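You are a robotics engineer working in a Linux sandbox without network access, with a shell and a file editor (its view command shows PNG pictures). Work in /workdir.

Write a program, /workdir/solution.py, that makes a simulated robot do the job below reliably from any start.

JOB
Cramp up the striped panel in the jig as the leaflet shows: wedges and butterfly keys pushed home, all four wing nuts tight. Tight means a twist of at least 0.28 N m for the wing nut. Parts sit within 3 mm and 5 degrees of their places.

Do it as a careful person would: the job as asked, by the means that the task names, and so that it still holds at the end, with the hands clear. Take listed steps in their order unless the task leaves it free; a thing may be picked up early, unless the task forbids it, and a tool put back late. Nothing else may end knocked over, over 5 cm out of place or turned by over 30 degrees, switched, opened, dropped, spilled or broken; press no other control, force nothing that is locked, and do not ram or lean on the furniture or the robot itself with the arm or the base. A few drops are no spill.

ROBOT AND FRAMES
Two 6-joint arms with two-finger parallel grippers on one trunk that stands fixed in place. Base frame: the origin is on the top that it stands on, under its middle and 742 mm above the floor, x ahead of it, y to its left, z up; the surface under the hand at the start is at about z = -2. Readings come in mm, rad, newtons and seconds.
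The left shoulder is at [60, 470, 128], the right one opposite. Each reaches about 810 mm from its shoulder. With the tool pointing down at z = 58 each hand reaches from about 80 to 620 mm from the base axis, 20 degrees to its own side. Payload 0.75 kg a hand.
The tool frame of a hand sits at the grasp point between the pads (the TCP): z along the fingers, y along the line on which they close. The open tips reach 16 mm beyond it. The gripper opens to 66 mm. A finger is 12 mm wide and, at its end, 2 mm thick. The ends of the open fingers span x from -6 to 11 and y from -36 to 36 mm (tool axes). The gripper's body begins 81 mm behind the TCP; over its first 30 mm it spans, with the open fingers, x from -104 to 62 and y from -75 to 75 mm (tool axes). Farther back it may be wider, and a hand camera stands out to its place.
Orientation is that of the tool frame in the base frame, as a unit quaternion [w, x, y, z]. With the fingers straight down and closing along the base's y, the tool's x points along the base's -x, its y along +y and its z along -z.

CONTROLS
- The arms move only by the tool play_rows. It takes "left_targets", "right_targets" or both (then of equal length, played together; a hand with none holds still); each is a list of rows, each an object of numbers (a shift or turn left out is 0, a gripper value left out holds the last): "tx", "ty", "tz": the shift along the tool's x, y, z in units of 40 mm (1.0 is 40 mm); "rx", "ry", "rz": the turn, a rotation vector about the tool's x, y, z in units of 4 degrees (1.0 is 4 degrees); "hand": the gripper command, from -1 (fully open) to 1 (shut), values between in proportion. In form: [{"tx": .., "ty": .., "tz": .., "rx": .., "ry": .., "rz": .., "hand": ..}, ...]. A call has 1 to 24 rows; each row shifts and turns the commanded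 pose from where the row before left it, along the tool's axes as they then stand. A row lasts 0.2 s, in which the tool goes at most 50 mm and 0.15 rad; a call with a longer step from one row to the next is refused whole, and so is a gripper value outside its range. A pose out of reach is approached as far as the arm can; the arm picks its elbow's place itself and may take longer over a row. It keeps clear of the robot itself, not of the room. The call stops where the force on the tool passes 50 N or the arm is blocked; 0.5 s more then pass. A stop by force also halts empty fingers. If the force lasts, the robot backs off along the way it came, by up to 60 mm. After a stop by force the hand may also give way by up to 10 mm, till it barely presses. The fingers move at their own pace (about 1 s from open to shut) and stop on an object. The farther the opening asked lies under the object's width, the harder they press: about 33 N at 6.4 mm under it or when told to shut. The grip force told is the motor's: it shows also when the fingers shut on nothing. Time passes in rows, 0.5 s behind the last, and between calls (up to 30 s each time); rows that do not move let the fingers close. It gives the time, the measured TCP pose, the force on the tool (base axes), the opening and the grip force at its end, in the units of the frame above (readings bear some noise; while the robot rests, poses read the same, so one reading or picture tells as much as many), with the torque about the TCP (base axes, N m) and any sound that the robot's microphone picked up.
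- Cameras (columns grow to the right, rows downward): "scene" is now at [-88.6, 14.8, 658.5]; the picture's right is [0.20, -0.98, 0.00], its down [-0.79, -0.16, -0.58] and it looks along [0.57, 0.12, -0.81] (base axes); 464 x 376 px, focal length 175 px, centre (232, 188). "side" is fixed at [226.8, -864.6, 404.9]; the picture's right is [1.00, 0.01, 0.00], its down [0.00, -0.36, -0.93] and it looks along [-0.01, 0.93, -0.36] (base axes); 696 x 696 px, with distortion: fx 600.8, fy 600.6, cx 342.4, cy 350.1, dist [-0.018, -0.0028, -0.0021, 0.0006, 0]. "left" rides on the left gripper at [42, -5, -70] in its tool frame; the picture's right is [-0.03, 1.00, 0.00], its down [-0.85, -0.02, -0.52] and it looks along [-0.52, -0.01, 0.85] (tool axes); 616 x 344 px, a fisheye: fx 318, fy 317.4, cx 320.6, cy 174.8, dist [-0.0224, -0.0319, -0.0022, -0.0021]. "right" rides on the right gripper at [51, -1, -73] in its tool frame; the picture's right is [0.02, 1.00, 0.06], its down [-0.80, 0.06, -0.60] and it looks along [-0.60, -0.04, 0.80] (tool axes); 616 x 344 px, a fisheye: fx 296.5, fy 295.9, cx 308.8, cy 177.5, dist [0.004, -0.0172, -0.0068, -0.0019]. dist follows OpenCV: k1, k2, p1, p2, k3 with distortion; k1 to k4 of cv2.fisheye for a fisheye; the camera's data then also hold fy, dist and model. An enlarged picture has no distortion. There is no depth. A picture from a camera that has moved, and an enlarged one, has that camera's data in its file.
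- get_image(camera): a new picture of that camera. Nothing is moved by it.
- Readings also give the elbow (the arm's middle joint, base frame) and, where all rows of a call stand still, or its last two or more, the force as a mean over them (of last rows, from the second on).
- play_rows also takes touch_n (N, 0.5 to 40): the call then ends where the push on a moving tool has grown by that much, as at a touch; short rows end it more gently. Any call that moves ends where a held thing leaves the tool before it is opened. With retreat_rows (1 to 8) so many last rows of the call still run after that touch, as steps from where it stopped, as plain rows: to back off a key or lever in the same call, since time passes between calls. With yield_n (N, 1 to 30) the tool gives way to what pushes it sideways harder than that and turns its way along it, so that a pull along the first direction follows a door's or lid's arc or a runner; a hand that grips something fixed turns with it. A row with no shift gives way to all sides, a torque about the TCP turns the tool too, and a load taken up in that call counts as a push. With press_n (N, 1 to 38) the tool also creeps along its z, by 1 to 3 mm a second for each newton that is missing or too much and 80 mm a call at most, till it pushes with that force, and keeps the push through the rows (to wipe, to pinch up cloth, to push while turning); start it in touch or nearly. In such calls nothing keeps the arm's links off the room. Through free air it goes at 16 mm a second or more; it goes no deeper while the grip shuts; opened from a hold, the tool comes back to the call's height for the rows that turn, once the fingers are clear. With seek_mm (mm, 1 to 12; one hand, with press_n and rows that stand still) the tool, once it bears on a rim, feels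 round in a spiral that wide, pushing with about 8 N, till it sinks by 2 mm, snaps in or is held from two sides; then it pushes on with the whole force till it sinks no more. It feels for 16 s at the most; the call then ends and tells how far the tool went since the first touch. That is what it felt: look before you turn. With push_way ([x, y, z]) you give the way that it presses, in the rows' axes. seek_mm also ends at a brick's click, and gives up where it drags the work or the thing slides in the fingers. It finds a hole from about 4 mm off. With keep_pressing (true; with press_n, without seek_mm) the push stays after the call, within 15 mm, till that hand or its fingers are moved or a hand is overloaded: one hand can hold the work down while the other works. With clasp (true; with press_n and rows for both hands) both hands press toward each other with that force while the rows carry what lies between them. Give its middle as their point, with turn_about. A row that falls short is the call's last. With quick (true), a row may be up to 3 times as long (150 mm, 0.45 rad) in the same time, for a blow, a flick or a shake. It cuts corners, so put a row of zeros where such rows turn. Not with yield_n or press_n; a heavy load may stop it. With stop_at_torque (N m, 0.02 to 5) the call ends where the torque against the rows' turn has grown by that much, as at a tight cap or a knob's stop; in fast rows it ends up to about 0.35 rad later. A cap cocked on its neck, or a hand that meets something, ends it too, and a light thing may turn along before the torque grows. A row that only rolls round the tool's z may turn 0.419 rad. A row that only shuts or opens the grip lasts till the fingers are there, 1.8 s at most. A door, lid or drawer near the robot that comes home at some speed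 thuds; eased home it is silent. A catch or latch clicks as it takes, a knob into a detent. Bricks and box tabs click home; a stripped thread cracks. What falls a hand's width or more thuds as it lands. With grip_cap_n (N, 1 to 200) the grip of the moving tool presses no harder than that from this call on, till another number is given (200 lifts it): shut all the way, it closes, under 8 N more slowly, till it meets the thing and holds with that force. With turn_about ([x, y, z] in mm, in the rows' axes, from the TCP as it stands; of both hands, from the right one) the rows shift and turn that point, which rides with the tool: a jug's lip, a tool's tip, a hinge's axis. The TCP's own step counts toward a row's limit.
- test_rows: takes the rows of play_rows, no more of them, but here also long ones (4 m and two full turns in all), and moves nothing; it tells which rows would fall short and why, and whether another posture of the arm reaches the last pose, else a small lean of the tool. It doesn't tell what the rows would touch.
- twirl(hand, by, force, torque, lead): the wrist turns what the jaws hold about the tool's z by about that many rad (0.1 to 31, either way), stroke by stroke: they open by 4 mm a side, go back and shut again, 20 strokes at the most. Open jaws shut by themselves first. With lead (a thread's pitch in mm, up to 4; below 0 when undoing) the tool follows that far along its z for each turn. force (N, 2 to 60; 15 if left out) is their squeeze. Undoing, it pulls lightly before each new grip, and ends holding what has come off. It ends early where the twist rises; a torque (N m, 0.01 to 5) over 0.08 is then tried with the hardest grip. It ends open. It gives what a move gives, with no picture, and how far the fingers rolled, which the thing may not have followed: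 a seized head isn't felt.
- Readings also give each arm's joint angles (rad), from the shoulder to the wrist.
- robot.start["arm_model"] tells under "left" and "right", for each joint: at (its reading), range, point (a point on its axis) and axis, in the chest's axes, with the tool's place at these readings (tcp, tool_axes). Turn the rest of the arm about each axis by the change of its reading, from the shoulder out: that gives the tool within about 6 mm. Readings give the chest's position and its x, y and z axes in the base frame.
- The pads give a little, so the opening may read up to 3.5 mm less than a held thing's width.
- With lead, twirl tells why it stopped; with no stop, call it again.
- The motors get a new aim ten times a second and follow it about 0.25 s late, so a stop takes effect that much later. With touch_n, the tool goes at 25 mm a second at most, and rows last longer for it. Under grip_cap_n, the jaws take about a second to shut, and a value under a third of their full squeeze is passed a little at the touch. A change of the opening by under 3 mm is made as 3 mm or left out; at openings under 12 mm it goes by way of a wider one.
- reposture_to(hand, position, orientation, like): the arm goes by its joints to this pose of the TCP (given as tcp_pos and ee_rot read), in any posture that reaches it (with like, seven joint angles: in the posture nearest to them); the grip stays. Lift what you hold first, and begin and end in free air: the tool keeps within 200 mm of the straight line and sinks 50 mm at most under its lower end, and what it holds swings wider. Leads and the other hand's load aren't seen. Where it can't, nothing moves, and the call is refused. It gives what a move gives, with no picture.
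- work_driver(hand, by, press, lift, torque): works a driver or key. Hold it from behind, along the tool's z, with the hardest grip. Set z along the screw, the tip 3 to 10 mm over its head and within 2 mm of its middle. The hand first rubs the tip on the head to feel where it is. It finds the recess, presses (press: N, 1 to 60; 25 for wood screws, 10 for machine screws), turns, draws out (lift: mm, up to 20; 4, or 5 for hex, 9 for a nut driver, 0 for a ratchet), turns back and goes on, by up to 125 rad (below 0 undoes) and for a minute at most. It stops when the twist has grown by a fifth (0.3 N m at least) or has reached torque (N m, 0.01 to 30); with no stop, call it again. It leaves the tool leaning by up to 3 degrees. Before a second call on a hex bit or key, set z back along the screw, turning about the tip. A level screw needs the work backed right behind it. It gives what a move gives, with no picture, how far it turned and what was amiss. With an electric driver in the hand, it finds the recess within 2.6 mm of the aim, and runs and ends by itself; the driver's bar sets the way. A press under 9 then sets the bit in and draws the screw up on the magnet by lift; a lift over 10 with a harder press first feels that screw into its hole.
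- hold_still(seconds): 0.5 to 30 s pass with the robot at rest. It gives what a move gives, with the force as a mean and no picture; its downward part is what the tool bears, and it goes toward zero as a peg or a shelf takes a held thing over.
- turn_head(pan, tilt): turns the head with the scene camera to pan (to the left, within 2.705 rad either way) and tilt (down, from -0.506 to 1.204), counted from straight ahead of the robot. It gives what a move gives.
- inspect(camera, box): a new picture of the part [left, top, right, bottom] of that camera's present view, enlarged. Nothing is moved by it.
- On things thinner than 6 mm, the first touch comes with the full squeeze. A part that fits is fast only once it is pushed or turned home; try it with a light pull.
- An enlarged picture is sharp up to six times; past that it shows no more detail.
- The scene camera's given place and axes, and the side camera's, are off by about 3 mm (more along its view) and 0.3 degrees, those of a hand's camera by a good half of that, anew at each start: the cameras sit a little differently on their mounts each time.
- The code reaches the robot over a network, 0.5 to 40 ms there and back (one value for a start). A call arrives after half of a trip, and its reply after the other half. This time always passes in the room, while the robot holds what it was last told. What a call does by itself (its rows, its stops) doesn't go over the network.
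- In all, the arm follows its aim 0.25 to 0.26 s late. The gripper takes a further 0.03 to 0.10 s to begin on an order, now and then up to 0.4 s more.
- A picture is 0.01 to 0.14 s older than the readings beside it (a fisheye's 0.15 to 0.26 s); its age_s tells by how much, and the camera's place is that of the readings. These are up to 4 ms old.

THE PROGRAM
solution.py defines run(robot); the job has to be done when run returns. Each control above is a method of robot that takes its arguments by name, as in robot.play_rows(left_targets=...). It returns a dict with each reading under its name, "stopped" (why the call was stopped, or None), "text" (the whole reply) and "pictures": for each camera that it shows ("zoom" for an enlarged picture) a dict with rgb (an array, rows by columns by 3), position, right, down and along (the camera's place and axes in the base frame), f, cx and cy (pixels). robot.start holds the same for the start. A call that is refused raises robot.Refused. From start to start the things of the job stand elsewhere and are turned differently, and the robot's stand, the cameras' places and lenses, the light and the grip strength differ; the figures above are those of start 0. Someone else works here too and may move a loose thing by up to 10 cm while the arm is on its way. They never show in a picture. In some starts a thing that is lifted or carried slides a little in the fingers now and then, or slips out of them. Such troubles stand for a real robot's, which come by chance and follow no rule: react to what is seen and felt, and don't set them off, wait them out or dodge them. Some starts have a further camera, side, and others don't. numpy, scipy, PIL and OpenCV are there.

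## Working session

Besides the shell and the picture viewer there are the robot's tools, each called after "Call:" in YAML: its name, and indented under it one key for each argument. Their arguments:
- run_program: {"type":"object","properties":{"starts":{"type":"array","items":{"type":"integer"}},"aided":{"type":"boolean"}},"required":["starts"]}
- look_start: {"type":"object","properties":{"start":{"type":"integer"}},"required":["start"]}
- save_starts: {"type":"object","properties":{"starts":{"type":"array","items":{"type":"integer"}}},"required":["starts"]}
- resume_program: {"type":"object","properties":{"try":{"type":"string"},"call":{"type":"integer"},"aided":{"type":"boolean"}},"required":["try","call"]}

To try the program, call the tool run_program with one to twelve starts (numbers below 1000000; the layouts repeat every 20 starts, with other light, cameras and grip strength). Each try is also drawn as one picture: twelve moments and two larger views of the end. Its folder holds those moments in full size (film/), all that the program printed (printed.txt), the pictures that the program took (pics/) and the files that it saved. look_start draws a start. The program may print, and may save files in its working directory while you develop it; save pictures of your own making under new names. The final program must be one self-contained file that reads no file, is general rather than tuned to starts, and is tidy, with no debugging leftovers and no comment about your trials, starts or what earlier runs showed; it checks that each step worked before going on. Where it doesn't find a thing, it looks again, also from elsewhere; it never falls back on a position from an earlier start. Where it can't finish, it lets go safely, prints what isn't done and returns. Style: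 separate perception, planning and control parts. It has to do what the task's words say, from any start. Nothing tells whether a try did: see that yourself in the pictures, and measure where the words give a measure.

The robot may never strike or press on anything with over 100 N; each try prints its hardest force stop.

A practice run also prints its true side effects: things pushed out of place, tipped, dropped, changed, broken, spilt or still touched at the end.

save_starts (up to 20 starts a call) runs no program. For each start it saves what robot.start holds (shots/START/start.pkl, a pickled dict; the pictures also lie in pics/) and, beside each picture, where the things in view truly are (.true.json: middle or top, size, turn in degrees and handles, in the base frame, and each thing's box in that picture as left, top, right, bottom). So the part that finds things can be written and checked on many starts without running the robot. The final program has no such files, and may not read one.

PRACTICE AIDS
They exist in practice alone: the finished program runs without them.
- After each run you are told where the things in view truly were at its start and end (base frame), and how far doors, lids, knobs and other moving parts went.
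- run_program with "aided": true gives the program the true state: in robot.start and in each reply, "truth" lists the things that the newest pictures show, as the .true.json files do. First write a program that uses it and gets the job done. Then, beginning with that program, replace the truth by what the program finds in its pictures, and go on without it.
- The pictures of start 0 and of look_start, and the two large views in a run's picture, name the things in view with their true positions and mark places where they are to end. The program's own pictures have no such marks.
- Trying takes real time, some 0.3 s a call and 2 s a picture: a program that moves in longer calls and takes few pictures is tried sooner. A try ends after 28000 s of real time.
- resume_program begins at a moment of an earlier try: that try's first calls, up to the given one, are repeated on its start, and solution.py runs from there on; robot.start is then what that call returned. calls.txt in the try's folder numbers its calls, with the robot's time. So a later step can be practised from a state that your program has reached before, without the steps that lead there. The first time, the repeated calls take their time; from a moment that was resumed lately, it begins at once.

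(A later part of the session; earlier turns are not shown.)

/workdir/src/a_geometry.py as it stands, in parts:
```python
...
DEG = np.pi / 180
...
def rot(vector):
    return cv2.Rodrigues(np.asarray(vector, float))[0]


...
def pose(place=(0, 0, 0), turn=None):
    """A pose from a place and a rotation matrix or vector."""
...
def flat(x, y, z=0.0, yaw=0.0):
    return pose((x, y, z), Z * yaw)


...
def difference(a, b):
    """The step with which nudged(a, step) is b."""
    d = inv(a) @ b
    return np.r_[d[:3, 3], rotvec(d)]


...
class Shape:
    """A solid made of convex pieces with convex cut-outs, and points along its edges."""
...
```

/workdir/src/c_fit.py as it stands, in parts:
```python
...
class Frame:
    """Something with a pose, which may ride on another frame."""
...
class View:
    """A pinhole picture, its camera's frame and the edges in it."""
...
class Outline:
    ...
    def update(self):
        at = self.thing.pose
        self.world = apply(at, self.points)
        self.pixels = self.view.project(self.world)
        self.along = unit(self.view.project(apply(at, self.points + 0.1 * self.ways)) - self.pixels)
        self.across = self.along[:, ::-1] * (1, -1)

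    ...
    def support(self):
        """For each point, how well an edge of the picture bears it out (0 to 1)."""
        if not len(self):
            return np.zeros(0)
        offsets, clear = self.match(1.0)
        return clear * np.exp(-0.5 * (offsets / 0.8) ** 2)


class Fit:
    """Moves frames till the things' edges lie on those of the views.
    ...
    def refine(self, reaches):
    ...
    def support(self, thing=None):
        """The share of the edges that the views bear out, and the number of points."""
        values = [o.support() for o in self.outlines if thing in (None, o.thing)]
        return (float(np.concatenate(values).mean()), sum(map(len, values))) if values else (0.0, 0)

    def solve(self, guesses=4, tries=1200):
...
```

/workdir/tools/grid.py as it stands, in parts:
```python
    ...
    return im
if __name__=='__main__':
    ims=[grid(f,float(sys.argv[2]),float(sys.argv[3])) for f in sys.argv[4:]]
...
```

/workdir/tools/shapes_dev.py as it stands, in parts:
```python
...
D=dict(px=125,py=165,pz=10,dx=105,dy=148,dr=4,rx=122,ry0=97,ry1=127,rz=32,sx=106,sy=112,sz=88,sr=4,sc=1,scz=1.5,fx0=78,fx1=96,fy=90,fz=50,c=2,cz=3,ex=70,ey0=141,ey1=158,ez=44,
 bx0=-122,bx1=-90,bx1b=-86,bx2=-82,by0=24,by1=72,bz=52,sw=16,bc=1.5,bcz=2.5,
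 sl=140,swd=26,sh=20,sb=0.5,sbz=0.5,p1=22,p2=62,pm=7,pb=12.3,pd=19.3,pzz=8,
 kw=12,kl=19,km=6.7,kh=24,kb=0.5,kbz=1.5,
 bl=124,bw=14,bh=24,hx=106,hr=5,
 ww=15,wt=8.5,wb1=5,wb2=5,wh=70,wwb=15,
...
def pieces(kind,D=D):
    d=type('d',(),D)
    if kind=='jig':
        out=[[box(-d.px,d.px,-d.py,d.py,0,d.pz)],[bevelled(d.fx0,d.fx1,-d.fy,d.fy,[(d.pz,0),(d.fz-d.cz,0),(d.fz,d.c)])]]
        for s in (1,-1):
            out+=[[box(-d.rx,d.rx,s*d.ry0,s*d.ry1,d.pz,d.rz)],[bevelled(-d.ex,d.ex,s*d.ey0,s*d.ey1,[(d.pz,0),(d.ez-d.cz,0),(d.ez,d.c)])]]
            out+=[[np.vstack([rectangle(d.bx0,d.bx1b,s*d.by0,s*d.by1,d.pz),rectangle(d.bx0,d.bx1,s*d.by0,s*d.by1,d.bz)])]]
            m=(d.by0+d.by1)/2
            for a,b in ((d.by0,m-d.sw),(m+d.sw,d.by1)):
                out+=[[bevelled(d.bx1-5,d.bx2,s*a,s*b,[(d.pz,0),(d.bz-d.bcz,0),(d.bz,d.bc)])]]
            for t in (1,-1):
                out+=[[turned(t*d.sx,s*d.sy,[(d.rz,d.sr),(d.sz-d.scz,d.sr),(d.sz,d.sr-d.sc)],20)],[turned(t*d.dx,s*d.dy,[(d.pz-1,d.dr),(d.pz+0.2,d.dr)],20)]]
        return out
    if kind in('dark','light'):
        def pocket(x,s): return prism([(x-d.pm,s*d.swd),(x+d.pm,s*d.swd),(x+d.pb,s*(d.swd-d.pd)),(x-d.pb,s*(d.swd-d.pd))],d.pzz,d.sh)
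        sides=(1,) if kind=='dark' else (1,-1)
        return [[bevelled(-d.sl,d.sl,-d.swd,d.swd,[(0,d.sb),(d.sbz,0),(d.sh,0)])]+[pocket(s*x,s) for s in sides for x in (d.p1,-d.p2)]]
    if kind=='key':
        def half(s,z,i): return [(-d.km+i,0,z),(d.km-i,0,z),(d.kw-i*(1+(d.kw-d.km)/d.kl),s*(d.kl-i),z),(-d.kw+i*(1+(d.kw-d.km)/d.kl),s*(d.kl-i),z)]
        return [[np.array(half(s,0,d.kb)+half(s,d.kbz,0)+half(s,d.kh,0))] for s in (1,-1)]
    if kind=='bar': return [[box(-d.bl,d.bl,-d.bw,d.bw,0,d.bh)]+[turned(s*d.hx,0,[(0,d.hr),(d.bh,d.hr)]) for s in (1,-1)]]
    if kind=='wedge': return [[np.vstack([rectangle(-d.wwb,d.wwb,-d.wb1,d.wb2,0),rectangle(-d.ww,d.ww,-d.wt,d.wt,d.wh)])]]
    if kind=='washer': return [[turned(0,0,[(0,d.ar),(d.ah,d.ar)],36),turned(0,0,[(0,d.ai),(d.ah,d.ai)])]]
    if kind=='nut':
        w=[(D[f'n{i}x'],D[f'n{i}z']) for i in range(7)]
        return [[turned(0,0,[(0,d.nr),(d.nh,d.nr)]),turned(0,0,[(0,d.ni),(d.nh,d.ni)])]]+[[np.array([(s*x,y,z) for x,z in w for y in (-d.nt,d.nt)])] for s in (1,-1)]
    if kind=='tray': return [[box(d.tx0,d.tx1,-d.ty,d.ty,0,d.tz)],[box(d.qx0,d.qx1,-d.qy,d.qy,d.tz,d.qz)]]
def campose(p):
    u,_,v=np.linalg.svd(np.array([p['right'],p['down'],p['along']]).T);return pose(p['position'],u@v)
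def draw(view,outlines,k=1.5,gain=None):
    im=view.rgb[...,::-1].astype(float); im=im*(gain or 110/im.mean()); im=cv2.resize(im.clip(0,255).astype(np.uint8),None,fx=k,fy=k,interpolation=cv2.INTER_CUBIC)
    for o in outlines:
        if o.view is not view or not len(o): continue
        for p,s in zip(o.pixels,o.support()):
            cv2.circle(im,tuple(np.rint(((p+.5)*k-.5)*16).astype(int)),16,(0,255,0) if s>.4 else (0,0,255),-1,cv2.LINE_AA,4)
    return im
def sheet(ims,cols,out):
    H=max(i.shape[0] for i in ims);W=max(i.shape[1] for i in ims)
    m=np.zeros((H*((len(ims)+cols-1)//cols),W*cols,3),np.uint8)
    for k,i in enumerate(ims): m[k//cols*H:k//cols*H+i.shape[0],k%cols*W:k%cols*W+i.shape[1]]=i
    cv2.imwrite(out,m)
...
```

View /workdir/view/a.png

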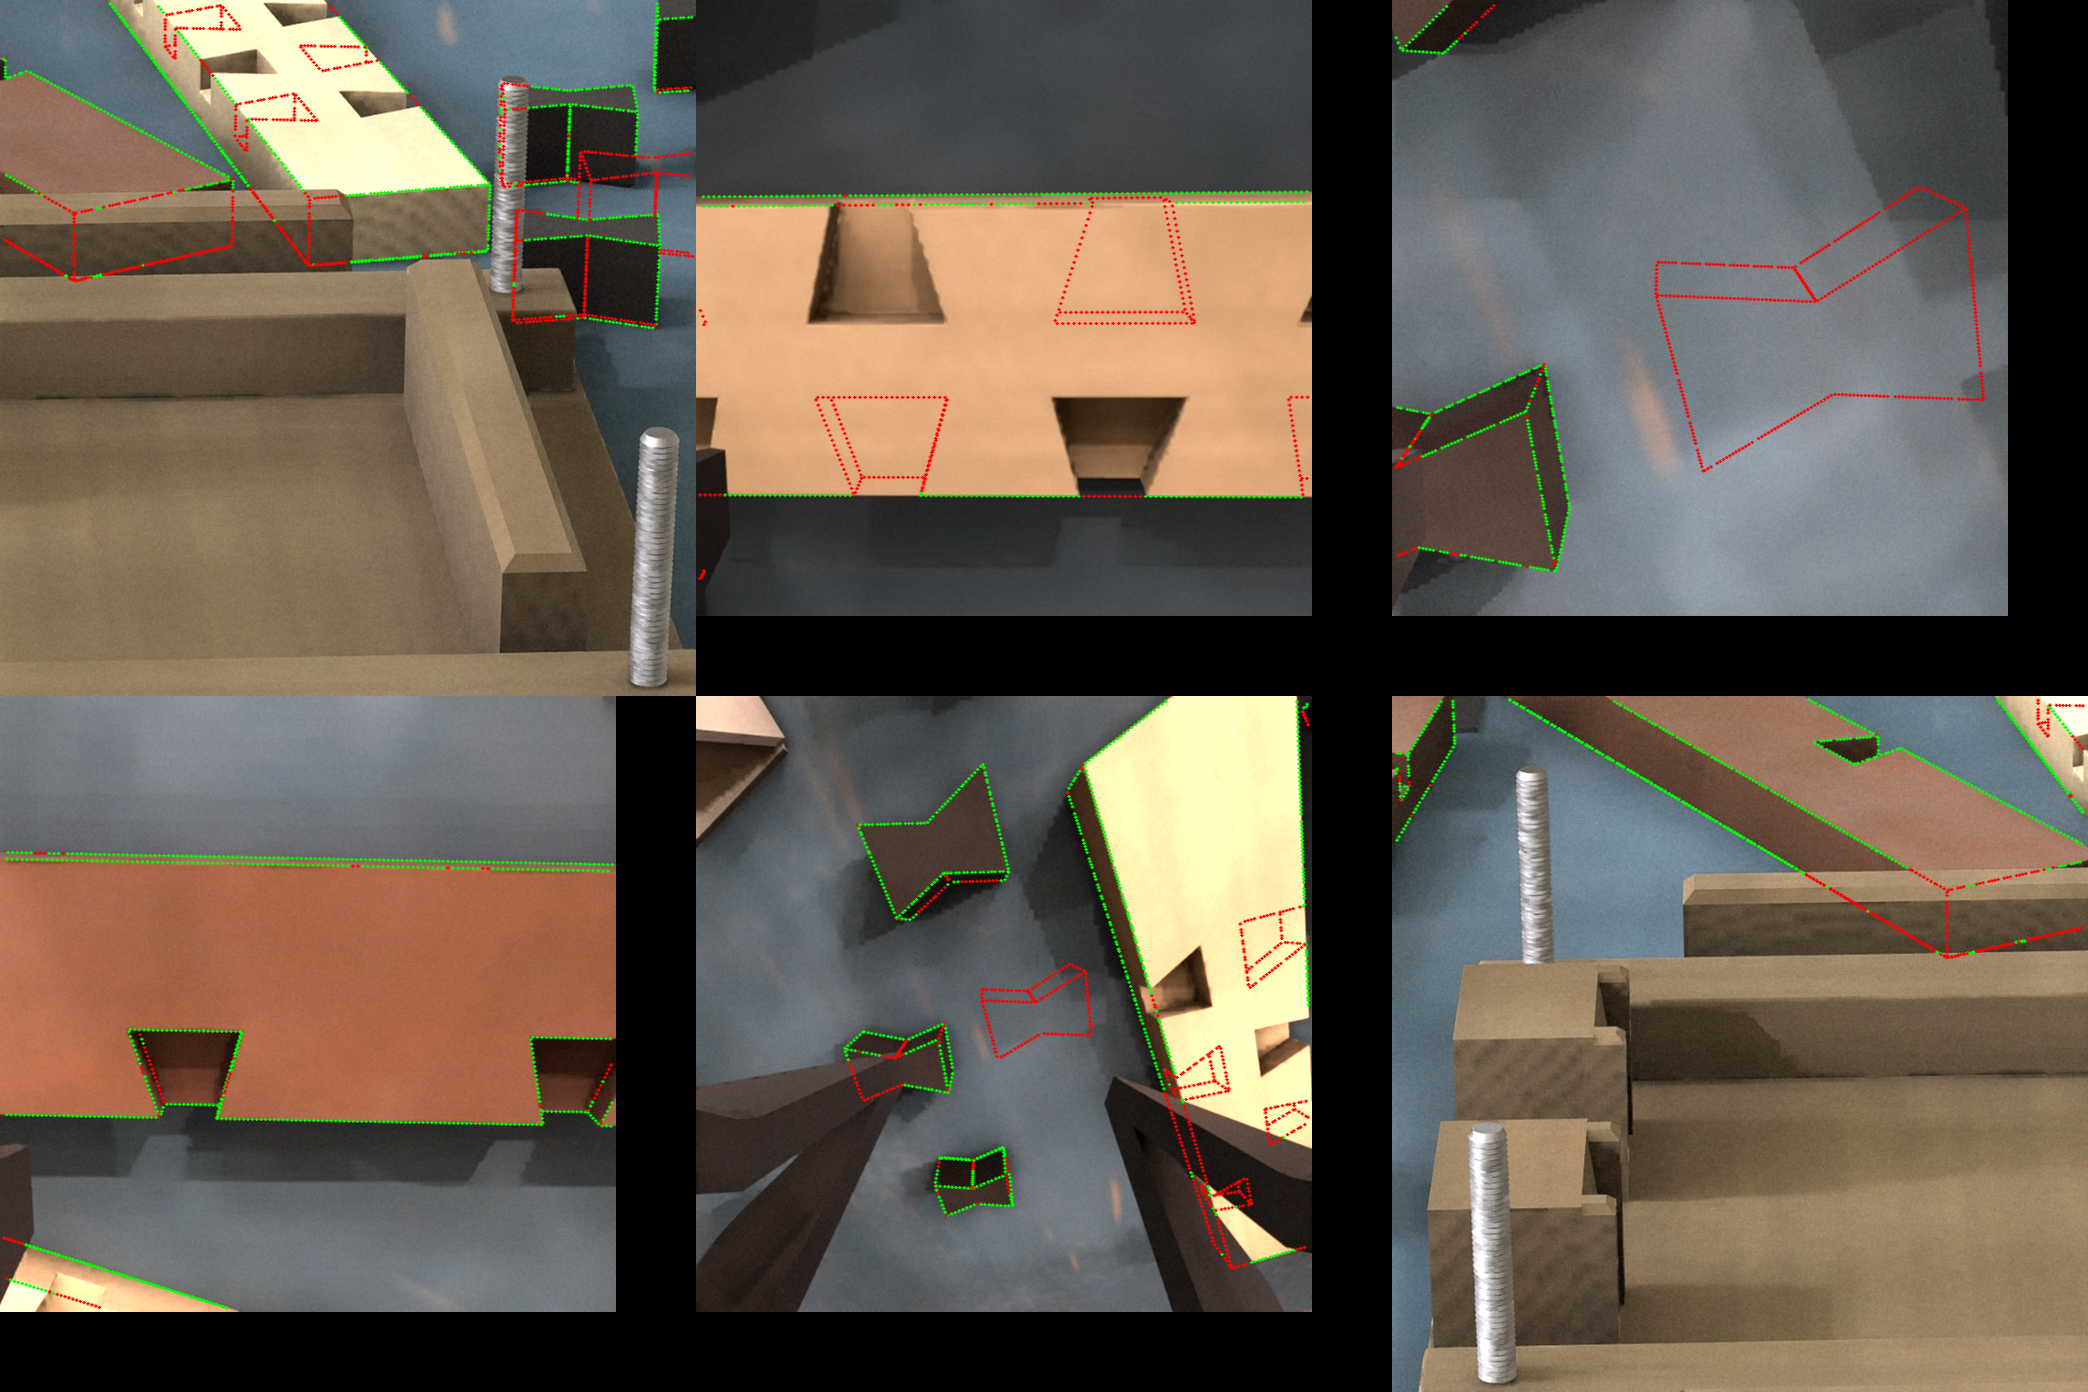

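```bash
cd /workdir; cat >> tools/shapes_dev.py <<'EOF'
D.update(p2=65,pm=6.4,pb=12.4,pd=19.4,pzz=10,kb=1,kbz=1.3)
EOF
sed -i 's/\[pocket(s\*x,s) for s in sides/[pocket(s*x*(1 if kind=="dark" else -1),s) for s in sides/' tools/shapes_dev.py
cat > tools/t5.py <<'EOF'
import pickle,time
from shapes_dev import *
from scipy.optimize import least_squares
np.set_printoptions(precision=2,suppress=True,linewidth=200)
L=pickle.load(open('runs/005_start9/log.pkl','rb'));S=282.3/280
def fk(a,s,g=(60,470,128,59.55,300,300,199.7)):
    return pose((g[0],-s*g[1],g[2]),Z*a[0])@pose(turn=Y*a[1])@pose((g[3],0,g[4]),Y*a[2])@pose(turn=Z*a[3])@pose((0,0,g[5]),Y*a[4])@pose((0,0,g[6]),Z*a[5])
def read(r,side):
    s=1 if side=='right' else -1;q=r[side+'_ee_rot']
    return np.delete(r[side+'_joint angles'],2)*[s,1,1,s,1,s],pose(r[side+'_tcp_pos'],Rotation.from_quat(q[1:]+q[:1]).as_matrix()),s
data=[read(l[l['cam'][0].upper()],l['cam']) for l in L if l['cam'] in('left','right')]
for i in range(20):
    st=pickle.load(open(f'shots/{i}/start.pkl','rb'))
    for side in ('left','right'):
        m=st['arm_model'][side];s=1 if side=='right' else -1
        data+=[(np.delete(m['at'],2)*[s,1,1,s,1,s],pose(np.array(m['tcp'])+[0,0,128],np.array(m['tool_axes']).T),s)]*5
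r=least_squares(lambda g:np.concatenate([difference(fk(a,s,g),T)[:3] for a,T,s in data]),[60,470,128,59.55,300,300,199.7]);print(r.x,r.fun.std(),r.fun[-600:].std())
print(np.std([difference(fk(a,s),T) for a,T,s in data[-200:]],0)*[1,1,1,1e3,1e3,1e3])
SH={k:Shape(pieces(k),S) for k in ('dark','light','key','jig','bar','tray','washer','wedge')}
def mk(k,x,y,z,a):
    t=Frame(flat(x,y,z,a*DEG),None,SH[k]);t.kind=k;return t
things=[mk('jig',290.5,-59.5,-1,-2.06),mk('dark',110,216,-1,-100),mk('light',373,303,-1,-82),mk('dark',260,291,-1,-63),mk('bar',295,-251,-1,-6),mk('bar',279,-337,-1,3),mk('tray',352,-469,-1,-3.8)]+[mk('key',x,y,-1,a) for x,y,a in ((437,120,-100),(513,226,-107),(513,307,-101))]
things+=[mk('wedge',472,-443,11,86),mk('wedge',467,-511,11,86)]+[mk('washer',x,y,18,0) for x,y in ((354,-435),(350,-503),(413,-438),(408,-507))]
cams={c:Frame(campose(L[i]['pic'])) for c,i in(('scene',0),('side',1))}
views=[View(l['pic'],cams[l['cam']]) for l in L if l['cam'] in cams]
d={c:[3,3,6,.005,.005,.005] for c in cams.values()}
for t in things:d[t]=[3,3,0,0,0,.01] if t.kind in('jig','tray') else [.3,.3,0,0,0,.005]
f=Fit(views,things,d);f.refine((12,8,6,4,3,2,1.5,1,.7));print(f.support(),things[0].place)
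for i,l in enumerate(L):
    if l['cam'] in cams or l['tag'][-1]=='z':continue
    cam=Frame(campose(l['pic']));f=Fit([View(l['pic'],cam)],things,{cam:[8,8,8,.05,.05,.05]}).solve(6,2400)
    a,T,s=read(l[l['cam'][0].upper()],l['cam']);M=inv(T)@campose(l['pic']);Tt=cam.pose@inv(M)
    a=least_squares(lambda x:difference(fk(x,s),T)*[1,1,1,200,200,200],a).x
    b=least_squares(lambda x:difference(fk(x,s),Tt)*[1,1,1,200,200,200],a).x
    print(i,l['cam'][0],round(f.support()[0],2),'a',a,'d(mrad)',((b-a)*1e3).round(),'tcp',(Tt-T)[:3,3].round(1))
EOF
time python3 tools/t5.py
```

```text
[ 60.1  469.99 128.01  59.55 299.99 299.99 199.7 ] 0.1267614590813767 0.03373362013742711
[0.03 0.04 0.04 0.07 0.08 0.79]
(0.7229703851407427, 26455) [291.94 -59.1   -1.  ]
23 l 0.7 a [-0.49 -0.01  1.68  0.01  1.48 -0.49] d(mrad) [ 20.  19. -30. -27.  56.   1.] tcp [-1.8  2.6  2.6]
25 l 0.7 a [-0.49  0.06  1.89  0.01  1.19 -0.49] d(mrad) [ 18.  15. -28. -27.  57.  -0.] tcp [-1.8  2.6  2.7]
27 l 0.71 a [-0.53  0.48  1.42  0.    1.25 -0.53] d(mrad) [ 14.  16. -36. -24.  65.  -5.] tcp [-1.7  3.2  2.9]
29 l 0.65 a [-0.53  0.49  1.41  0.01  1.25 -1.58] d(mrad) [ 16.  21. -44. -28.  65.  -2.] tcp [-0.1  2.7  2.4]
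31 l 0.61 a [-0.73 -0.25  2.11  0.01  1.28 -1.09] d(mrad) [ 24.  17. -23. -24.  50.   5.] tcp [-1.3  3.4  2.2]
33 l 0.56 a [-1.05  0.45  1.14  0.02  1.56 -1.06] d(mrad) [ 18.  11. -26. -23.  58.  -2.] tcp [0.4 7.1 2.5]
34 l 0.58 a [-1.07  0.89  0.28  0.02  2.   -1.07] d(mrad) [ 18.  45. -80. -24.  91.  -1.] tcp [ 0.3 10.6 -1.8]
35 l 0.49 a [-1.07  0.75  0.84  0.01  1.58 -1.07] d(mrad) [ 17.  16. -38. -23.  66.  -1.] tcp [1.1 7.4 3.1]
36 l 0.57 a [-1.23  0.46  1.4   0.01  1.31 -1.23] d(mrad) [ 20.   5. -16. -23.  56.   1.] tcp [2.1 7.9 2.9]
38 l 0.63 a [-1.23  0.46  1.41  0.01  1.3   0.33] d(mrad) [ 22.  -6.   1. -21.  47.   2.] tcp [ 2.5 11.   2.9]
40 l 0.62 a [-1.31  0.46  1.4  -0.04  1.3   1.71] d(mrad) [ 27.  -3.  -3. -22.  47.   7.] tcp [ 5.7 10.1  2.8]
42 l 0.11 a [-1.27  0.55  1.26 -0.01  1.44  1.76] d(mrad) [ 68.  31. -90.   1.  77.  19.] tcp [33.3  4.1 11.3]
43 l 0.68 a [-1.2   0.52  1.31  0.03  1.53  0.43] d(mrad) [ 22.  -6.   2. -20.  49.   2.] tcp [ 1.6 11.2  4.6]
44 l 0.45 a [-1.    0.38  1.61 -0.02  1.29  0.65] d(mrad) [ 24.   2. -12. -20.  55.   3.] tcp [1.  9.  4.1]
46 l 0.63 a [-1.2   0.19  1.79 -0.04  1.29 -2.15] d(mrad) [ 27.   7. -18. -23.  54.   7.] tcp [3.  6.6 3.5]
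47 l 0.54 a [-1.1   0.26  1.71 -0.24  1.44 -0.97] d(mrad) [ 23.   7. -20. -20.  61.  -1.] tcp [1.6 5.8 6.3]
48 l 0.54 a [-1.33  0.13  1.87  0.21  1.18 -1.33] d(mrad) [ 23.  -0.  -7. -24.  48.   5.] tcp [2.3 9.4 1.7]
49 r 0.65 a [-0.02  0.18  1.66 -0.    1.3  -0.02] d(mrad) [ 23.   1. -10. -50.  12.  60.] tcp [ 0.4 -0.3  2.7]
51 r 0.64 a [-0.01 -0.04  2.03 -0.    1.16 -0.01] d(mrad) [ 23.  -2.  -4. -49.   6.  60.] tcp [ 0.2 -1.7  2. ]
53 r 0.6 a [-0.01 -0.43  2.5  -0.    1.06 -0.  ] d(mrad) [ 26.   2.  -9. -49.  13.  61.] tcp [ 0.8 -3.5  2.2]
55 r 0.58 a [-0.01 -0.44  2.51 -0.    1.06 -1.57] d(mrad) [ 31.   1.  -8. -48.  13.  66.] tcp [ 0.3 -2.5  2. ]
57 r 0.52 a [-0.   -0.05  1.8  -0.    1.4  -1.57] d(mrad) [ 25.   7. -14. -47.  15.  59.] tcp [ 0.9 -0.9  1.9]
59 r 0.65 a [ 0.66 -0.2   1.98 -0.01  1.36 -0.91] d(mrad) [ 15.   7. -13. -41.  13.  49.] tcp [ 3.4 -2.   2.1]
61 r 0.66 a [ 0.91  0.13  1.65 -0.01  1.38 -0.66] d(mrad) [ 11.   8. -17. -39.  15.  44.] tcp [ 3.7 -0.5  2.3]
62 r 0.61 a [ 1.04  0.43  1.21 -0.01  1.52 -0.53] d(mrad) [ 10.   8. -21. -38.  17.  44.] tcp [3.1 0.  2.6]
63 r 0.56 a [ 1.13  0.97  0.24 -0.01  1.95 -0.45] d(mrad) [ 10.  23. -46. -38.  29.  47.] tcp [ 0.9 -1.1  0.1]
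64 r 0.6 a [ 1.14  0.18  1.74 -0.01  1.25 -0.42] d(mrad) [  8.   5. -15. -36.  13.  40.] tcp [4.  0.2 2.5]
66 r 0.52 a [ 1.15  0.18  1.74 -0.02  1.24 -1.8 ] d(mrad) [  9.   8. -19. -36.  19.  40.] tcp [3.8 0.4 2.5]
68 r 0.61 a [ 1.03  0.35  1.21 -0.02  1.6  -1.94] d(mrad) [ 12.  11. -23. -40.  20.  47.] tcp [ 2.8 -0.1  2.4]
69 r 0.62 a [ 1.03  0.35  1.2  -0.02  1.61 -0.38] d(mrad) [ 10.  10. -22. -39.  16.  45.] tcp [ 3.7 -0.   2.4]
70 r 0.55 a [ 1.03  0.36  1.2  -0.01  1.61  1.02] d(mrad) [ 10.   9. -22. -41.  17.  44.] tcp [ 3.7 -0.3  2.5]
71 r 0.75 a [ 0.7   0.33  1.46 -0.01  1.36  0.71] d(mrad) [ 15.   5. -15. -44.  14.  50.] tcp [ 2.2 -0.7  2.2]
73 r 0.57 a [ 1.11 -0.06  2.   -0.01  1.22  1.11] d(mrad) [  9.   3. -11. -41.  11.  42.] tcp [ 4.9 -0.8  2.4]
real	0m18.515s
user	0m20.347s
sys	0m0.593s
```

```bash
cd /workdir; cat > src/b_kinematics.py <<'EOF'
from a_geometry import *
class Kinematics:
    """One arm: waist, shoulder, elbow, forearm roll, wrist pitch and tool roll."""

    def __init__(self, model, chest):
        used = [0, 1, 3, 4, 5, 6]
        points, axes = np.array(model["point"])[used], np.array(model["axis"])[used]
        at = np.array(model["at"])[used]
        self.signs = np.array([axes[0, 2], 1, 1, axes[0, 2], 1, axes[0, 2]]).round()
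        self.low, self.high = np.sort(np.array(model["range"])[used] * self.signs[:, None]).T
        self.shoulder = points[1] + chest
        self.upper = np.linalg.norm(points[2] - points[1])
        self.crank = np.arctan2((points[2] - points[1]) @ np.cross(axes[1], Z), (points[2] - points[1])[2]) - at[1]
        self.fore = np.linalg.norm(points[4] - points[2])
        self.hand = np.linalg.norm(model["tcp"] - points[4])

    def chain(self, joints):
        """The tool's pose, and a point and the axis of each joint."""
        waist = rot(Z * joints[0])
        elbow = self.shoulder + self.upper * waist @ rot(Y * (joints[1] + self.crank))[:, 2]
        fore = waist @ rot(Y * (joints[1] + joints[2])) @ rot(Z * joints[3])
        wrist = elbow + self.fore * fore[:, 2]
        tool = fore @ rot(Y * joints[4]) @ rot(Z * joints[5])
        return (pose(wrist + self.hand * tool[:, 2], tool),
                np.array([self.shoulder, self.shoulder, elbow, wrist, wrist, wrist]),
                np.array([Z, waist[:, 1], waist[:, 1], fore[:, 2], fore[:, 1], tool[:, 2]]))

    def tool(self, joints):
        return self.chain(joints)[0]

    def jacobian(self, joints, point=None):
        tool, points, axes = self.chain(joints)
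        return np.vstack([np.cross(axes, (tool[:3, 3] if point is None else point) - points).T, axes.T])

    def joints(self, tool):
        """The joint angles for a pose; beyond reach, those of the stretched arm."""
        wrist = tool[:3, 3] - self.hand * tool[:3, 2] - self.shoulder
        waist = np.arctan2(wrist[1], wrist[0])
        bend = np.arccos(np.clip((wrist @ wrist - self.upper ** 2 - self.fore ** 2) / (2 * self.upper * self.fore), -1, 1))
        lean = (np.arctan2(np.hypot(*wrist[:2]), wrist[2])
                - np.arctan2(self.fore * np.sin(bend), self.upper + self.fore * np.cos(bend)))
        rest = (rot(Z * waist) @ rot(Y * (lean + bend))).T @ tool[:3, :3]
        return np.array([waist, lean - self.crank, bend + self.crank, np.arctan2(rest[1, 2], rest[0, 2]),
                         np.arccos(np.clip(rest[2, 2], -1, 1)), np.arctan2(rest[2, 1], -rest[2, 0])])
EOF
cat > tools/cat.py <<'EOF'
import sys,re
def cat(files):
    out=[]
    for f in files:
        out.append(re.sub(r'^from [a-z]_\w+ import \*\n','',open(f).read(),flags=re.M).strip('\n'))
    return '\n\n\n'.join(out)+'\n'
if __name__=='__main__': open('/workdir/solution.py','w').write(cat(sys.argv[1:]))
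EOF
mkdir -p exp; cat > exp/e1.py <<'EOF'
import pickle
np.set_printoptions(precision=2, suppress=True, linewidth=200)
DOWN=np.diag([-1.,1,-1])
LOG=[];PICS=[]
class A:
    def __init__(s,robot,side):
        s.robot=robot;s.side=side;s.k=Kinematics(robot.start['arm_model'][side],np.array([0,0,128.]));s.take(robot.start);s.c=s.T.copy()
    def take(s,r):
        s.r=r;q=r[s.side+'_ee_rot'];s.T=pose(r[s.side+'_tcp_pos'],Rotation.from_quat(q[1:]+q[:1]).as_matrix());s.a=s.k.joints(s.T)
    def play(s,poses,tag='',hand=None,**kw):
        rows=[]
        for T in poses:
            d=difference(s.c,T);s.c=T
            rows.append(dict(zip(('tx','ty','tz','rx','ry','rz'),map(float,np.r_[d[:3]/40,d[3:]/DEG/4]))))
            if hand is not None: rows[-1]['hand']=hand
        for i in range(0,len(rows),24):
            s.take(s.robot.play_rows(**{s.side+'_targets':rows[i:i+24]},**kw))
            if s.r['stopped']: print(s.r['text'][:600])
        LOG.append(dict(tag=tag,side=s.side,c=s.c,T=s.T,r={k:v for k,v in s.r.items() if k not in('pictures',)}))
    def go(s,T,tag='go',**kw):
        a,b=s.k.joints(s.c),s.k.joints(T);n=int(max(abs(a-b).max()/0.07,1))+1
        s.play([s.k.tool(a+(b-a)*t) for t in np.arange(1,n+1)/n],tag,**kw)
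def run(robot):
    R=A(robot,'right');L=A(robot,'left')
    def shot(cam,box,tag):
        p=robot.inspect(camera=cam,box=[int(round(b)) for b in box])['pictures']['zoom'];PICS.append(dict(tag=tag,cam=cam,pic=p,R=R.T,L=L.T,gap=R.r['right_finger_gap'],lgap=L.r['left_finger_gap']))
    def side(P,half,tag):
        c=robot.start['pictures']['side'];v=np.array([c['right'],c['down'],c['along']])@(P-c['position']);u=v[:2]/v[2]*c['f']+[c['cx'],c['cy']];half=half*c['f']/v[2]
        shot('side',np.clip([*(u-half),*(u+half)],0,696),tag)
    P=np.array([330,-400,130.])
    for yaw in (0,90,-90,45):
        R.go(pose(P,rot(Z*yaw*DEG)@DOWN));side(P+[0,0,25],65,'finger');side(P+[0,0,90],150,'hand');shot('right',[88,0,528,200],'roll')
    R.go(pose(P,rot(Z*90*DEG)@DOWN))
    for h in (-1,-.5,0,.5,.8,1):
        R.play([R.c]*3,'hand',hand=h);print(h,R.r['right_finger_gap'],R.r['right_grasp_force'],R.r['time_s']);shot('right',[88,50,528,250],'gap');side(P+[0,0,25],65,'gap')
    R.play([R.c]*3,'hand',hand=-1)
    shot('left',[88,50,528,250],'gap')
    for P in ([330,-400,170],[330,-20,150]):
        R.go(pose(P,DOWN));a0=R.k.joints(R.c)
        amp=np.array([2,1,1,1,1,2])*0.001
        for v in (30,26,22,18,14,10,6,2,0,-1,-2,-3,-30,-26,-22,-18,-14,-10,-6,-2,0,1,2,3,3,3):
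            R.play([R.k.tool(a0+amp*v*[1,1,-1,1,1,1])],'sweep')
    R.go(pose([330,-400,200],DOWN))
    r=robot.reposture_to(hand='right',position=[330,-400,210],orientation=[0,0,1,0]);print(r['text'][:60],r['right_tcp_pos'],R.r['time_s']);R.c=pose([330,-400,210],DOWN)
    rng=np.random.default_rng(1)
    for Ar,sg in ((R,-1),(L,1)):
        for i in range(20):
            az=rng.uniform(0,1.0);rad=rng.uniform(220,540)
            Ar.go(pose([60+min(rad*np.cos(az),350),sg*(470-rad*np.sin(az)),rng.uniform(140,190)],rot(Z*rng.uniform(-1.5,1.5))@rot(np.r_[rng.normal(size=2)*.05,0])@DOWN),'rand')
        Ar.go(pose([330,sg*400,200],DOWN))
    pickle.dump((LOG,PICS,robot.start['arm_model']),open('log.pkl','wb'))
EOF
python3 tools/cat.py src/a_geometry.py src/b_kinematics.py exp/e1.py
```

```text
(no output)
```

Call:
run_program:
  starts: [9,13]

```text
start 9: the program ran to its end; ended at 279 s after 147 calls; force stops 0; side effects: none; picture: runs/006_start9/film.png
truly, at the start (base frame, mm): dark stave middle [110.0, 216.0, 9.0], turned -100.0 degrees; light stave middle [373.0, 303.0, 9.0], turned -82.0 degrees; dark stave middle [260.0, 291.0, 9.0], turned -63.0 degrees; butterfly key middle [437.0, 120.0, 11.0], turned -100.0 degrees; butterfly key middle [452.0, 228.0, 11.0], turned -97.0 degrees; butterfly key middle [513.0, 226.0, 11.0], turned -107.0 degrees; butterfly key middle [513.0, 307.0, 11.0], turned -101.0 degrees; clamping bar middle [295.0, -251.0, 11.0], turned -6.0 degrees; clamping bar middle [279.0, -337.0, 11.0], turned 3.0 degrees; red wedge middle [472.0, -443.0, 46.0], turned 86.0 degrees; red wedge middle [467.0, -511.0, 46.0], turned 86.0 degrees; thick washer middle [354.0, -435.0, 20.0], turned -105.0 degrees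; thick washer middle [350.0, -503.0, 20.0], turned -99.0 degrees; thick washer middle [413.0, -438.0, 20.0], turned 110.0 degrees; thick washer middle [408.0, -507.0, 20.0], turned 72.0 degrees; wing nut middle [225.0, -445.0, 20.0], turned 101.0 degrees
truly, at the end (base frame, mm): dark stave middle [110.0, 216.0, 9.0], turned -100.0 degrees; light stave middle [373.0, 303.0, 9.0], turned -82.0 degrees; dark stave middle [260.0, 291.0, 9.0], turned -63.0 degrees; butterfly key middle [437.0, 120.0, 11.0], turned -100.0 degrees; butterfly key middle [452.0, 228.0, 11.0], turned -97.0 degrees; butterfly key middle [513.0, 226.0, 11.0], turned -107.0 degrees; butterfly key middle [513.0, 307.0, 11.0], turned -101.0 degrees; clamping bar middle [295.0, -251.0, 11.0], turned -6.0 degrees; clamping bar middle [279.0, -337.0, 11.0], turned 3.0 degrees; red wedge middle [472.0, -443.0, 46.0], turned 86.0 degrees; red wedge middle [467.0, -511.0, 46.0], turned 86.0 degrees; thick washer middle [354.0, -435.0, 20.0], turned -105.0 degrees; thick washer middle [350.0, -503.0, 20.0], turned -99.0 degrees; thick washer middle [413.0, -438.0, 20.0], turned 110.0 degrees; thick washer middle [408.0, -507.0, 20.0], turned 72.0 degrees; wing nut middle [225.0, -445.0, 20.0], turned 101.0 degrees
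-1 66.1 0.1 30.8
-0.5 50.1 0.0 32.3
0 33.0 0.0 33.7
0.5 17.1 0.0 35.2
0.8 5.9 0.2 36.6
1 0.0 24.2 38.1
time_s: 93.4
left_tcp_pos: [300.5, 471.2, 323.4]
left_ee_rot [327.2, -399.0, 199.8] 92.6

start 13: the program ran to its end; ended at 276 s after 147 calls; force stops 0; side effects: none; picture: runs/006_start13/film.png
truly, at the start (base frame, mm): dark stave middle [229.0, 492.0, 9.0], turned -72.0 degrees; light stave middle [461.0, 422.0, 9.0], turned -111.0 degrees; dark stave middle [342.0, 461.0, 9.0], turned -93.0 degrees; butterfly key middle [498.0, 325.0, 11.0], turned -86.0 degrees; butterfly key middle [554.0, 374.0, 11.0], turned -84.0 degrees; butterfly key middle [560.0, 438.0, 11.0], turned -74.0 degrees; butterfly key middle [626.0, 461.0, 11.0], turned -80.0 degrees; clamping bar middle [460.0, -108.0, 11.0], turned -9.0 degrees; clamping bar middle [193.0, -148.0, 11.0], turned -9.0 degrees; red wedge middle [471.0, -325.0, 45.0], turned 90.0 degrees; red wedge middle [471.0, -392.0, 45.0], turned 90.0 degrees; thick washer middle [358.0, -325.0, 20.0], turned 80.0 degrees; thick washer middle [357.0, -391.0, 20.0], turned 92.0 degrees; thick washer middle [414.0, -326.0, 20.0], turned 103.0 degrees; thick washer middle [414.0, -391.0, 20.0], turned -102.0 degrees; wing nut middle [261.0, -312.0, 19.0], turned 98.0 degrees
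truly, at the end (base frame, mm): dark stave middle [229.0, 492.0, 9.0], turned -72.0 degrees; light stave middle [461.0, 422.0, 9.0], turned -111.0 degrees; dark stave middle [342.0, 461.0, 9.0], turned -93.0 degrees; butterfly key middle [498.0, 325.0, 11.0], turned -86.0 degrees; butterfly key middle [554.0, 374.0, 11.0], turned -84.0 degrees; butterfly key middle [560.0, 438.0, 11.0], turned -74.0 degrees; butterfly key middle [626.0, 461.0, 11.0], turned -80.0 degrees; clamping bar middle [460.0, -108.0, 11.0], turned -9.0 degrees; clamping bar middle [193.0, -148.0, 11.0], turned -9.0 degrees; red wedge middle [471.0, -325.0, 45.0], turned 90.0 degrees; red wedge middle [471.0, -392.0, 45.0], turned 90.0 degrees; thick washer middle [358.0, -325.0, 20.0], turned 80.0 degrees; thick washer middle [357.0, -391.0, 20.0], turned 92.0 degrees; thick washer middle [414.0, -326.0, 20.0], turned 103.0 degrees; thick washer middle [414.0, -391.0, 20.0], turned -102.0 degrees; wing nut middle [261.0, -312.0, 19.0], turned 98.0 degrees
-1 65.9 0.1 31.2
-0.5 50.0 0.0 32.6
0 33.1 0.1 34.0
0.5 16.9 0.1 35.4
0.8 6.1 0.1 36.8
1 0.0 25.6 38.2
time_s: 92.5
left_tcp_pos: [320.9, 150.1, 265.6]
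left_ee_rot [326.4, -400.7, 200.6] 91.8
```

```bash
cd /workdir; cat > tools/t6.py <<'EOF'
import pickle,glob
from shapes_dev import *
from b_kinematics import *
np.set_printoptions(precision=1,suppress=True,linewidth=200)
for n,f in enumerate(sorted(glob.glob('runs/00[67]*/log.pkl'))):
    LOG,PICS,am=pickle.load(open(f,'rb'))
    for side in('right','left'):
        k=Kinematics(am[side],np.array([0,0,128.]));E=[];Tq=[];prev=None;sg=[];tags=[];cnt=0
        for l in LOG:
            if l['side']!=side:continue
            c=k.joints(l['c']);a=k.joints(l['T']);J=k.jacobian(a);tau=J.T@np.r_[np.array(l['r'][side+'_ft_force'])/1000,l['r'][side+'_moment']]
            E.append(c-a);Tq.append(tau);sg.append(np.zeros(6) if prev is None else a-prev);prev=a;tags.append(l['tag'])
            if l['tag']=='sweep':
                cnt+=1
                if n==0 and cnt>26: print('c',(c-c0)*1e3,'c-a',(c-a)*1e3,'tau',tau)
            else:c0=c
        E=np.array(E);Tq=np.array(Tq);sg=np.array(sg);tags=np.array(tags)
        print(f,side,'K',[np.polyfit(E[:,j],-Tq[:,j],1).round(2).tolist() for j in range(6)])
        for j in range(6):
            p=E[(sg[:,j]>.03)&(tags=='rand'),j]*1e3;m=E[(sg[:,j]<-.03)&(tags=='rand'),j]*1e3;print(j,p,m)
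    if n==0: sheet([draw(View(p['pic'],None),[],0.7) for p in [PICS[i] for i in (0,3,6,1,4,7,12,16,22,23,17,24)]],4,'view/a.png')
EOF
python3 tools/t6.py
```

```text
c [ 60.  30. -30.  30.  30.  60.] c-a [ 2.8  0.8  2.9  3.9 -5.6 11. ] tau [ 0.4  2.1  5.  -0.1  3.8 -0.1]
c [ 52.  26. -26.  26.  26.  52.] c-a [-0.8 -2.5  5.1 -1.9 -9.6  1.3] tau [ 0.2  2.2  4.7 -0.   3.5  0. ]
c [ 44.  22. -22.  22.  22.  44.] c-a [-1.4 -8.4 13.6 -3.4 -3.6 -7.1] tau [ 0.2 -1.8 -3.   0.2 -2.   0.1]
c [ 36.  18. -18.  18.  18.  36.] c-a [  2.  -11.3  15.5  -4.5  -7.8  -3.5] tau [ 0.4 -0.8 -1.3  0.3 -0.8  0.1]
c [ 28.  14. -14.  14.  14.  28.] c-a [ -0.9 -16.6  21.7  -3.8 -12.5  -4.1] tau [ 0.2 -1.8 -3.2  0.2 -2.3  0.1]
c [ 20.  10. -10.  10.  10.  20.] c-a [ -2.  -19.1  17.3  -3.2  -9.5  -6.7] tau [ 0.3 -1.7 -4.2  0.3 -3.3  0.1]
c [12.  6. -6.  6.  6. 12.] c-a [ -2.3 -25.4  21.1  -7.1 -11.1  -7. ] tau [ 0.3 -1.1 -3.   0.3 -2.5  0.2]
c [ 4.  2. -2.  2.  2.  4.] c-a [ -3.1 -26.2  14.2  -4.   -3.4  -7.4] tau [-0.  -1.6 -4.9  0.1 -4.   0.1]
c [ 0. -0.  0. -0.  0.  0.] c-a [ -2.  -28.1  16.6  -5.6 -10.4  -6.3] tau [ 0.2  0.2 -1.7  0.2 -1.9  0.1]
c [-2. -1.  1. -1. -1. -2.] c-a [ -2.3 -30.1  18.7  -6.5 -11.6  -6.5] tau [ 0.4 -0.3 -3.3  0.3 -3.2  0.1]
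c [-4. -2.  2. -2. -2. -4.] c-a [ -2.  -23.8  13.   -4.4  -6.6  -4.1] tau [ 0.2 -1.2 -4.8  0.2 -4.1  0.1]
c [-6. -3.  3. -3. -3. -6.] c-a [ -4.1 -23.5  12.6  -3.7  -6.5  -8.1] tau [ 0.7 -1.2 -4.3  0.4 -3.6  0.1]
c [-60. -30.  30. -30. -30. -60.] c-a [  2.3 -27.8  20.3  -5.7 -15.6  -4.7] tau [-0.4 -0.9 -4.2 -0.1 -3.6  0.1]
c [-52. -26.  26. -26. -26. -52.] c-a [  5.8 -18.1   7.3   0.5  -4.4   2.7] tau [-0.4 -0.6 -3.4 -0.2 -3.  -0.2]
c [-44. -22.  22. -22. -22. -44.] c-a [  5.4 -11.9  -0.1   1.3  -8.8   2.2] tau [-0.1  2.2  3.1 -0.1  1.8 -0.1]
c [-36. -18.  18. -18. -18. -36.] c-a [ 3.9 -7.7 -2.1  4.2 -5.6  0.7] tau [-0.4  2.6  3.4 -0.2  1.9 -0.1]
c [-28. -14.  14. -14. -14. -28.] c-a [ 7.6 -5.4 -2.4 -1.7 -3.   2. ] tau [-0.   2.2  3.9 -0.1  2.6 -0.1]
c [-20. -10.  10. -10. -10. -20.] c-a [ 6.4 -0.9 -5.2 -2.2 -1.3  2.7] tau [-0.2  2.7  4.4 -0.2  2.8 -0.1]
c [-12.  -6.   6.  -6.  -6. -12.] c-a [ 6.3  0.1  0.6  1.9 -4.2  4.7] tau [-0.4  2.1  4.8 -0.2  3.5 -0.1]
c [-4. -2.  2. -2. -2. -4.] c-a [  6.2 -10.9  17.3   0.5 -16.2   4.4] tau [-0.4  2.   4.8 -0.3  3.7 -0.1]
c [ 0. -0.  0. -0.  0.  0.] c-a [  5.5  -8.3  14.6   2.4 -14.1   3.6] tau [ 0.   2.3  4.4 -0.1  3.1 -0.1]
c [ 2.  1. -1.  1.  1.  2.] c-a [ 5.6 -7.8 13.3  4.1 -9.7  1.8] tau [-0.6 -1.  -1.3 -0.3 -0.8 -0.1]
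c [ 4.  2. -2.  2.  2.  4.] c-a [ 5.7 -5.5 11.1  5.1 -8.8  1.8] tau [-0.3 -0.3  0.3 -0.2  0.5 -0.1]
c [ 6.  3. -3.  3.  3.  6.] c-a [ 5.2 -5.8 11.7  6.1 -8.1  1.3] tau [-0.3 -1.1 -1.8 -0.2 -1.1 -0.1]
c [ 6.  3. -3.  3.  3.  6.] c-a [ 5.2 -5.8 11.7  6.1 -8.1  1.3] tau [-0.5 -1.8 -2.2 -0.3 -1.1 -0.1]
c [ 6.  3. -3.  3.  3.  6.] c-a [ 5.2 -5.8 11.7  6.1 -8.1  1.3] tau [ 0.3 -1.2 -1.9 -0.  -1.1 -0.2]
runs/006_start13/log.pkl right K [[25.55, -0.1], [-39.72, -0.45], [144.58, 0.49], [8.87, 0.04], [-64.67, 0.03], [11.16, -0.03]]
0 [5.5 7.2 3.3 1.2 3.  5.5 2.7 9.1 5.  0.7] [-5.2 -5.1 -7.4  2.1 -2.9 -2.4 -3.7 -5.9 -4.2 -5.6]
1 [-7.2 -3.6 -3.1 -0.4 -7.1 -4.8 -7.1 -2.5] [-21.8 -24.2 -21.3 -18.5 -25.4 -23.1 -21.  -21. ]
2 [-0.8  0.8  1.6 -2.4 -5.4  3.  -5.5  0.6  3.2] [-17.8 -20.9 -20.7 -26.4 -26.4 -13.4 -14.9 -34.3 -22.2 -20.2]
3 [4.1 0.8 1.4 4.6 2.2 2.2] [-7.9 -5.9 -1.  -5.5 -6.3 -1.  -0.8]
4 [ 1.7  3.1  3.   3.8  4.3 -4.8 -5.8  8.  -0.3] [ 1.5 -1.6  0.8 -6.1  5.6 -1.8 -0.5 -1.3]
5 [ 7.1 10.3  5.5  6.2 15.2  7.8  3.9  4.1  1.8 13.3  0.9  8.9] [ -3.7  -7.7 -12.5  -1.1 -12.1 -13.5 -14. ]
runs/006_start13/log.pkl left K [[29.29, 0.03], [-18.22, -0.3], [268.17, 0.73], [27.87, -0.23], [1.84, -0.15], [12.0, 0.04]]
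0 [ 1.3  8.8 -1.8  6.8 -0.3  4.4 -1.   4. ] [ -6.6  -7.4  -1.8  -2.3  -7.1 -12.8  -9.8  -9.5 -11.2]
1 [14.3 14.5  6.7  8.9  3.2  7.3  2.3  6.4  1.4] [-11.8  -0.3  -6.6  -0.2 -18.   -6.5 -12.1 -13.6]
2 [ 4.5 -1.6  0.   5.2  5.1  7.4  1.9] [-20.1 -16.1 -16.1 -13.8  -7.1 -10.5  -8.9  -7.8  -7.8]
3 [ 8.   5.7  6.6 12.9  7.8] [10.8  8.4  5.3  1.6 11.4]
4 [ 4.2  2.  -2.3  0.   7.4  9.5  1.6] [ 4.8  5.2 -0.1  3.3 -4.7 -2.3 -1.4 -4.9 -2.3]
5 [-1.8  8.2 -9.   7.2 -0.  11.2  3.6  4.9] [ -8.6  -9.2 -11.   -7.   -9.1 -17.   -9.8 -19.   -8.2 -10.3 -12.1]
runs/006_start9/log.pkl right K [[44.12, -0.07], [-19.7, -0.5], [201.46, 0.46], [4.68, -0.03], [-105.78, 0.02], [11.82, 0.01]]
0 [2.5 8.1 2.7 4.7 6.  6.1 3.3 6.8 4.8 6.9] [-4.8 -4.7 -4.8 -4.9 -8.4 -3.2 -8.3 -5.5 -3.6 -4.7]
1 [-5.  -7.  -1.8 -1.1 -7.6 -5.9 -1.3 -7.6 -0.6] [-20.7 -21.2 -19.5 -19.1 -25.2 -18.6 -18.2 -16.9]
2 [-4.2 -2.  -5.8 -5.  -6.7  0.4 -3.5 -3.7 -1.4] [-19.1 -13.7 -25.1 -20.7 -21.9 -13.3 -20.1 -22.9 -14.7 -20.4]
3 [5.8 4.7 6.9 2.7 3.1 1. ] [-1.5 -3.1 -2.9 -0.7 -3.8 -3.1 -2.9]
4 [ 5.8  1.4  1.5  5.5 -5.1  0.1  5.7 -0.2] [ 3.6  1.4  1.5 -6.  -1.8 -3.2 -2.5]
5 [8.5 6.  8.  6.8 7.3 8.5 4.6 1.3 2.5 1.9 3.9 7.2] [ -9.5  -8.9  -9.4 -14.4 -11.  -11.9 -10.6]
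runs/006_start9/log.pkl left K [[47.77, -0.09], [-45.93, -0.9], [287.22, -1.08], [25.6, 0.2], [30.08, -0.2], [10.23, -0.02]]
0 [7.8 5.  8.8 6.5 6.7 6.6 4.9 2.3] [-2.2 -3.3 -2.9 -4.3 -5.2 -2.5 -2.7 -3.9 -1.8]
1 [-0.1  2.9  0.4 -5.5 -2.6 -6.  -2.1 -6.1 -9.2] [-13.3 -14.6 -13.   -9.2 -19.7 -20.8 -21.4 -18.5]
2 [ 8.  11.9  4.8 13.6 13.6 10.5 10.5] [-12.3 -12.2  -8.2  -6.   -4.1  -4.1  -2.1   1.8  -0.3]
3 [-6.5 -9.5 -6.7 -7.2 -8.2] [ -5.6  -7.2 -10.2 -11.2  -6.8]
4 [ 1.4 -3.8 -6.1 -0.9 -0.7  0.  -3. ] [  0.2  -5.1  -1.4   4.6  -6.4  -6.7  -7.3 -11.7  -5.8]
5 [14.5  7.8  8.   9.6  4.  12.6  2.1  4.5] [-9.7 -4.  -6.2 -5.8 -4.6 -4.  -3.9 -4.9 -2.7 -1.8 -9. ]
```

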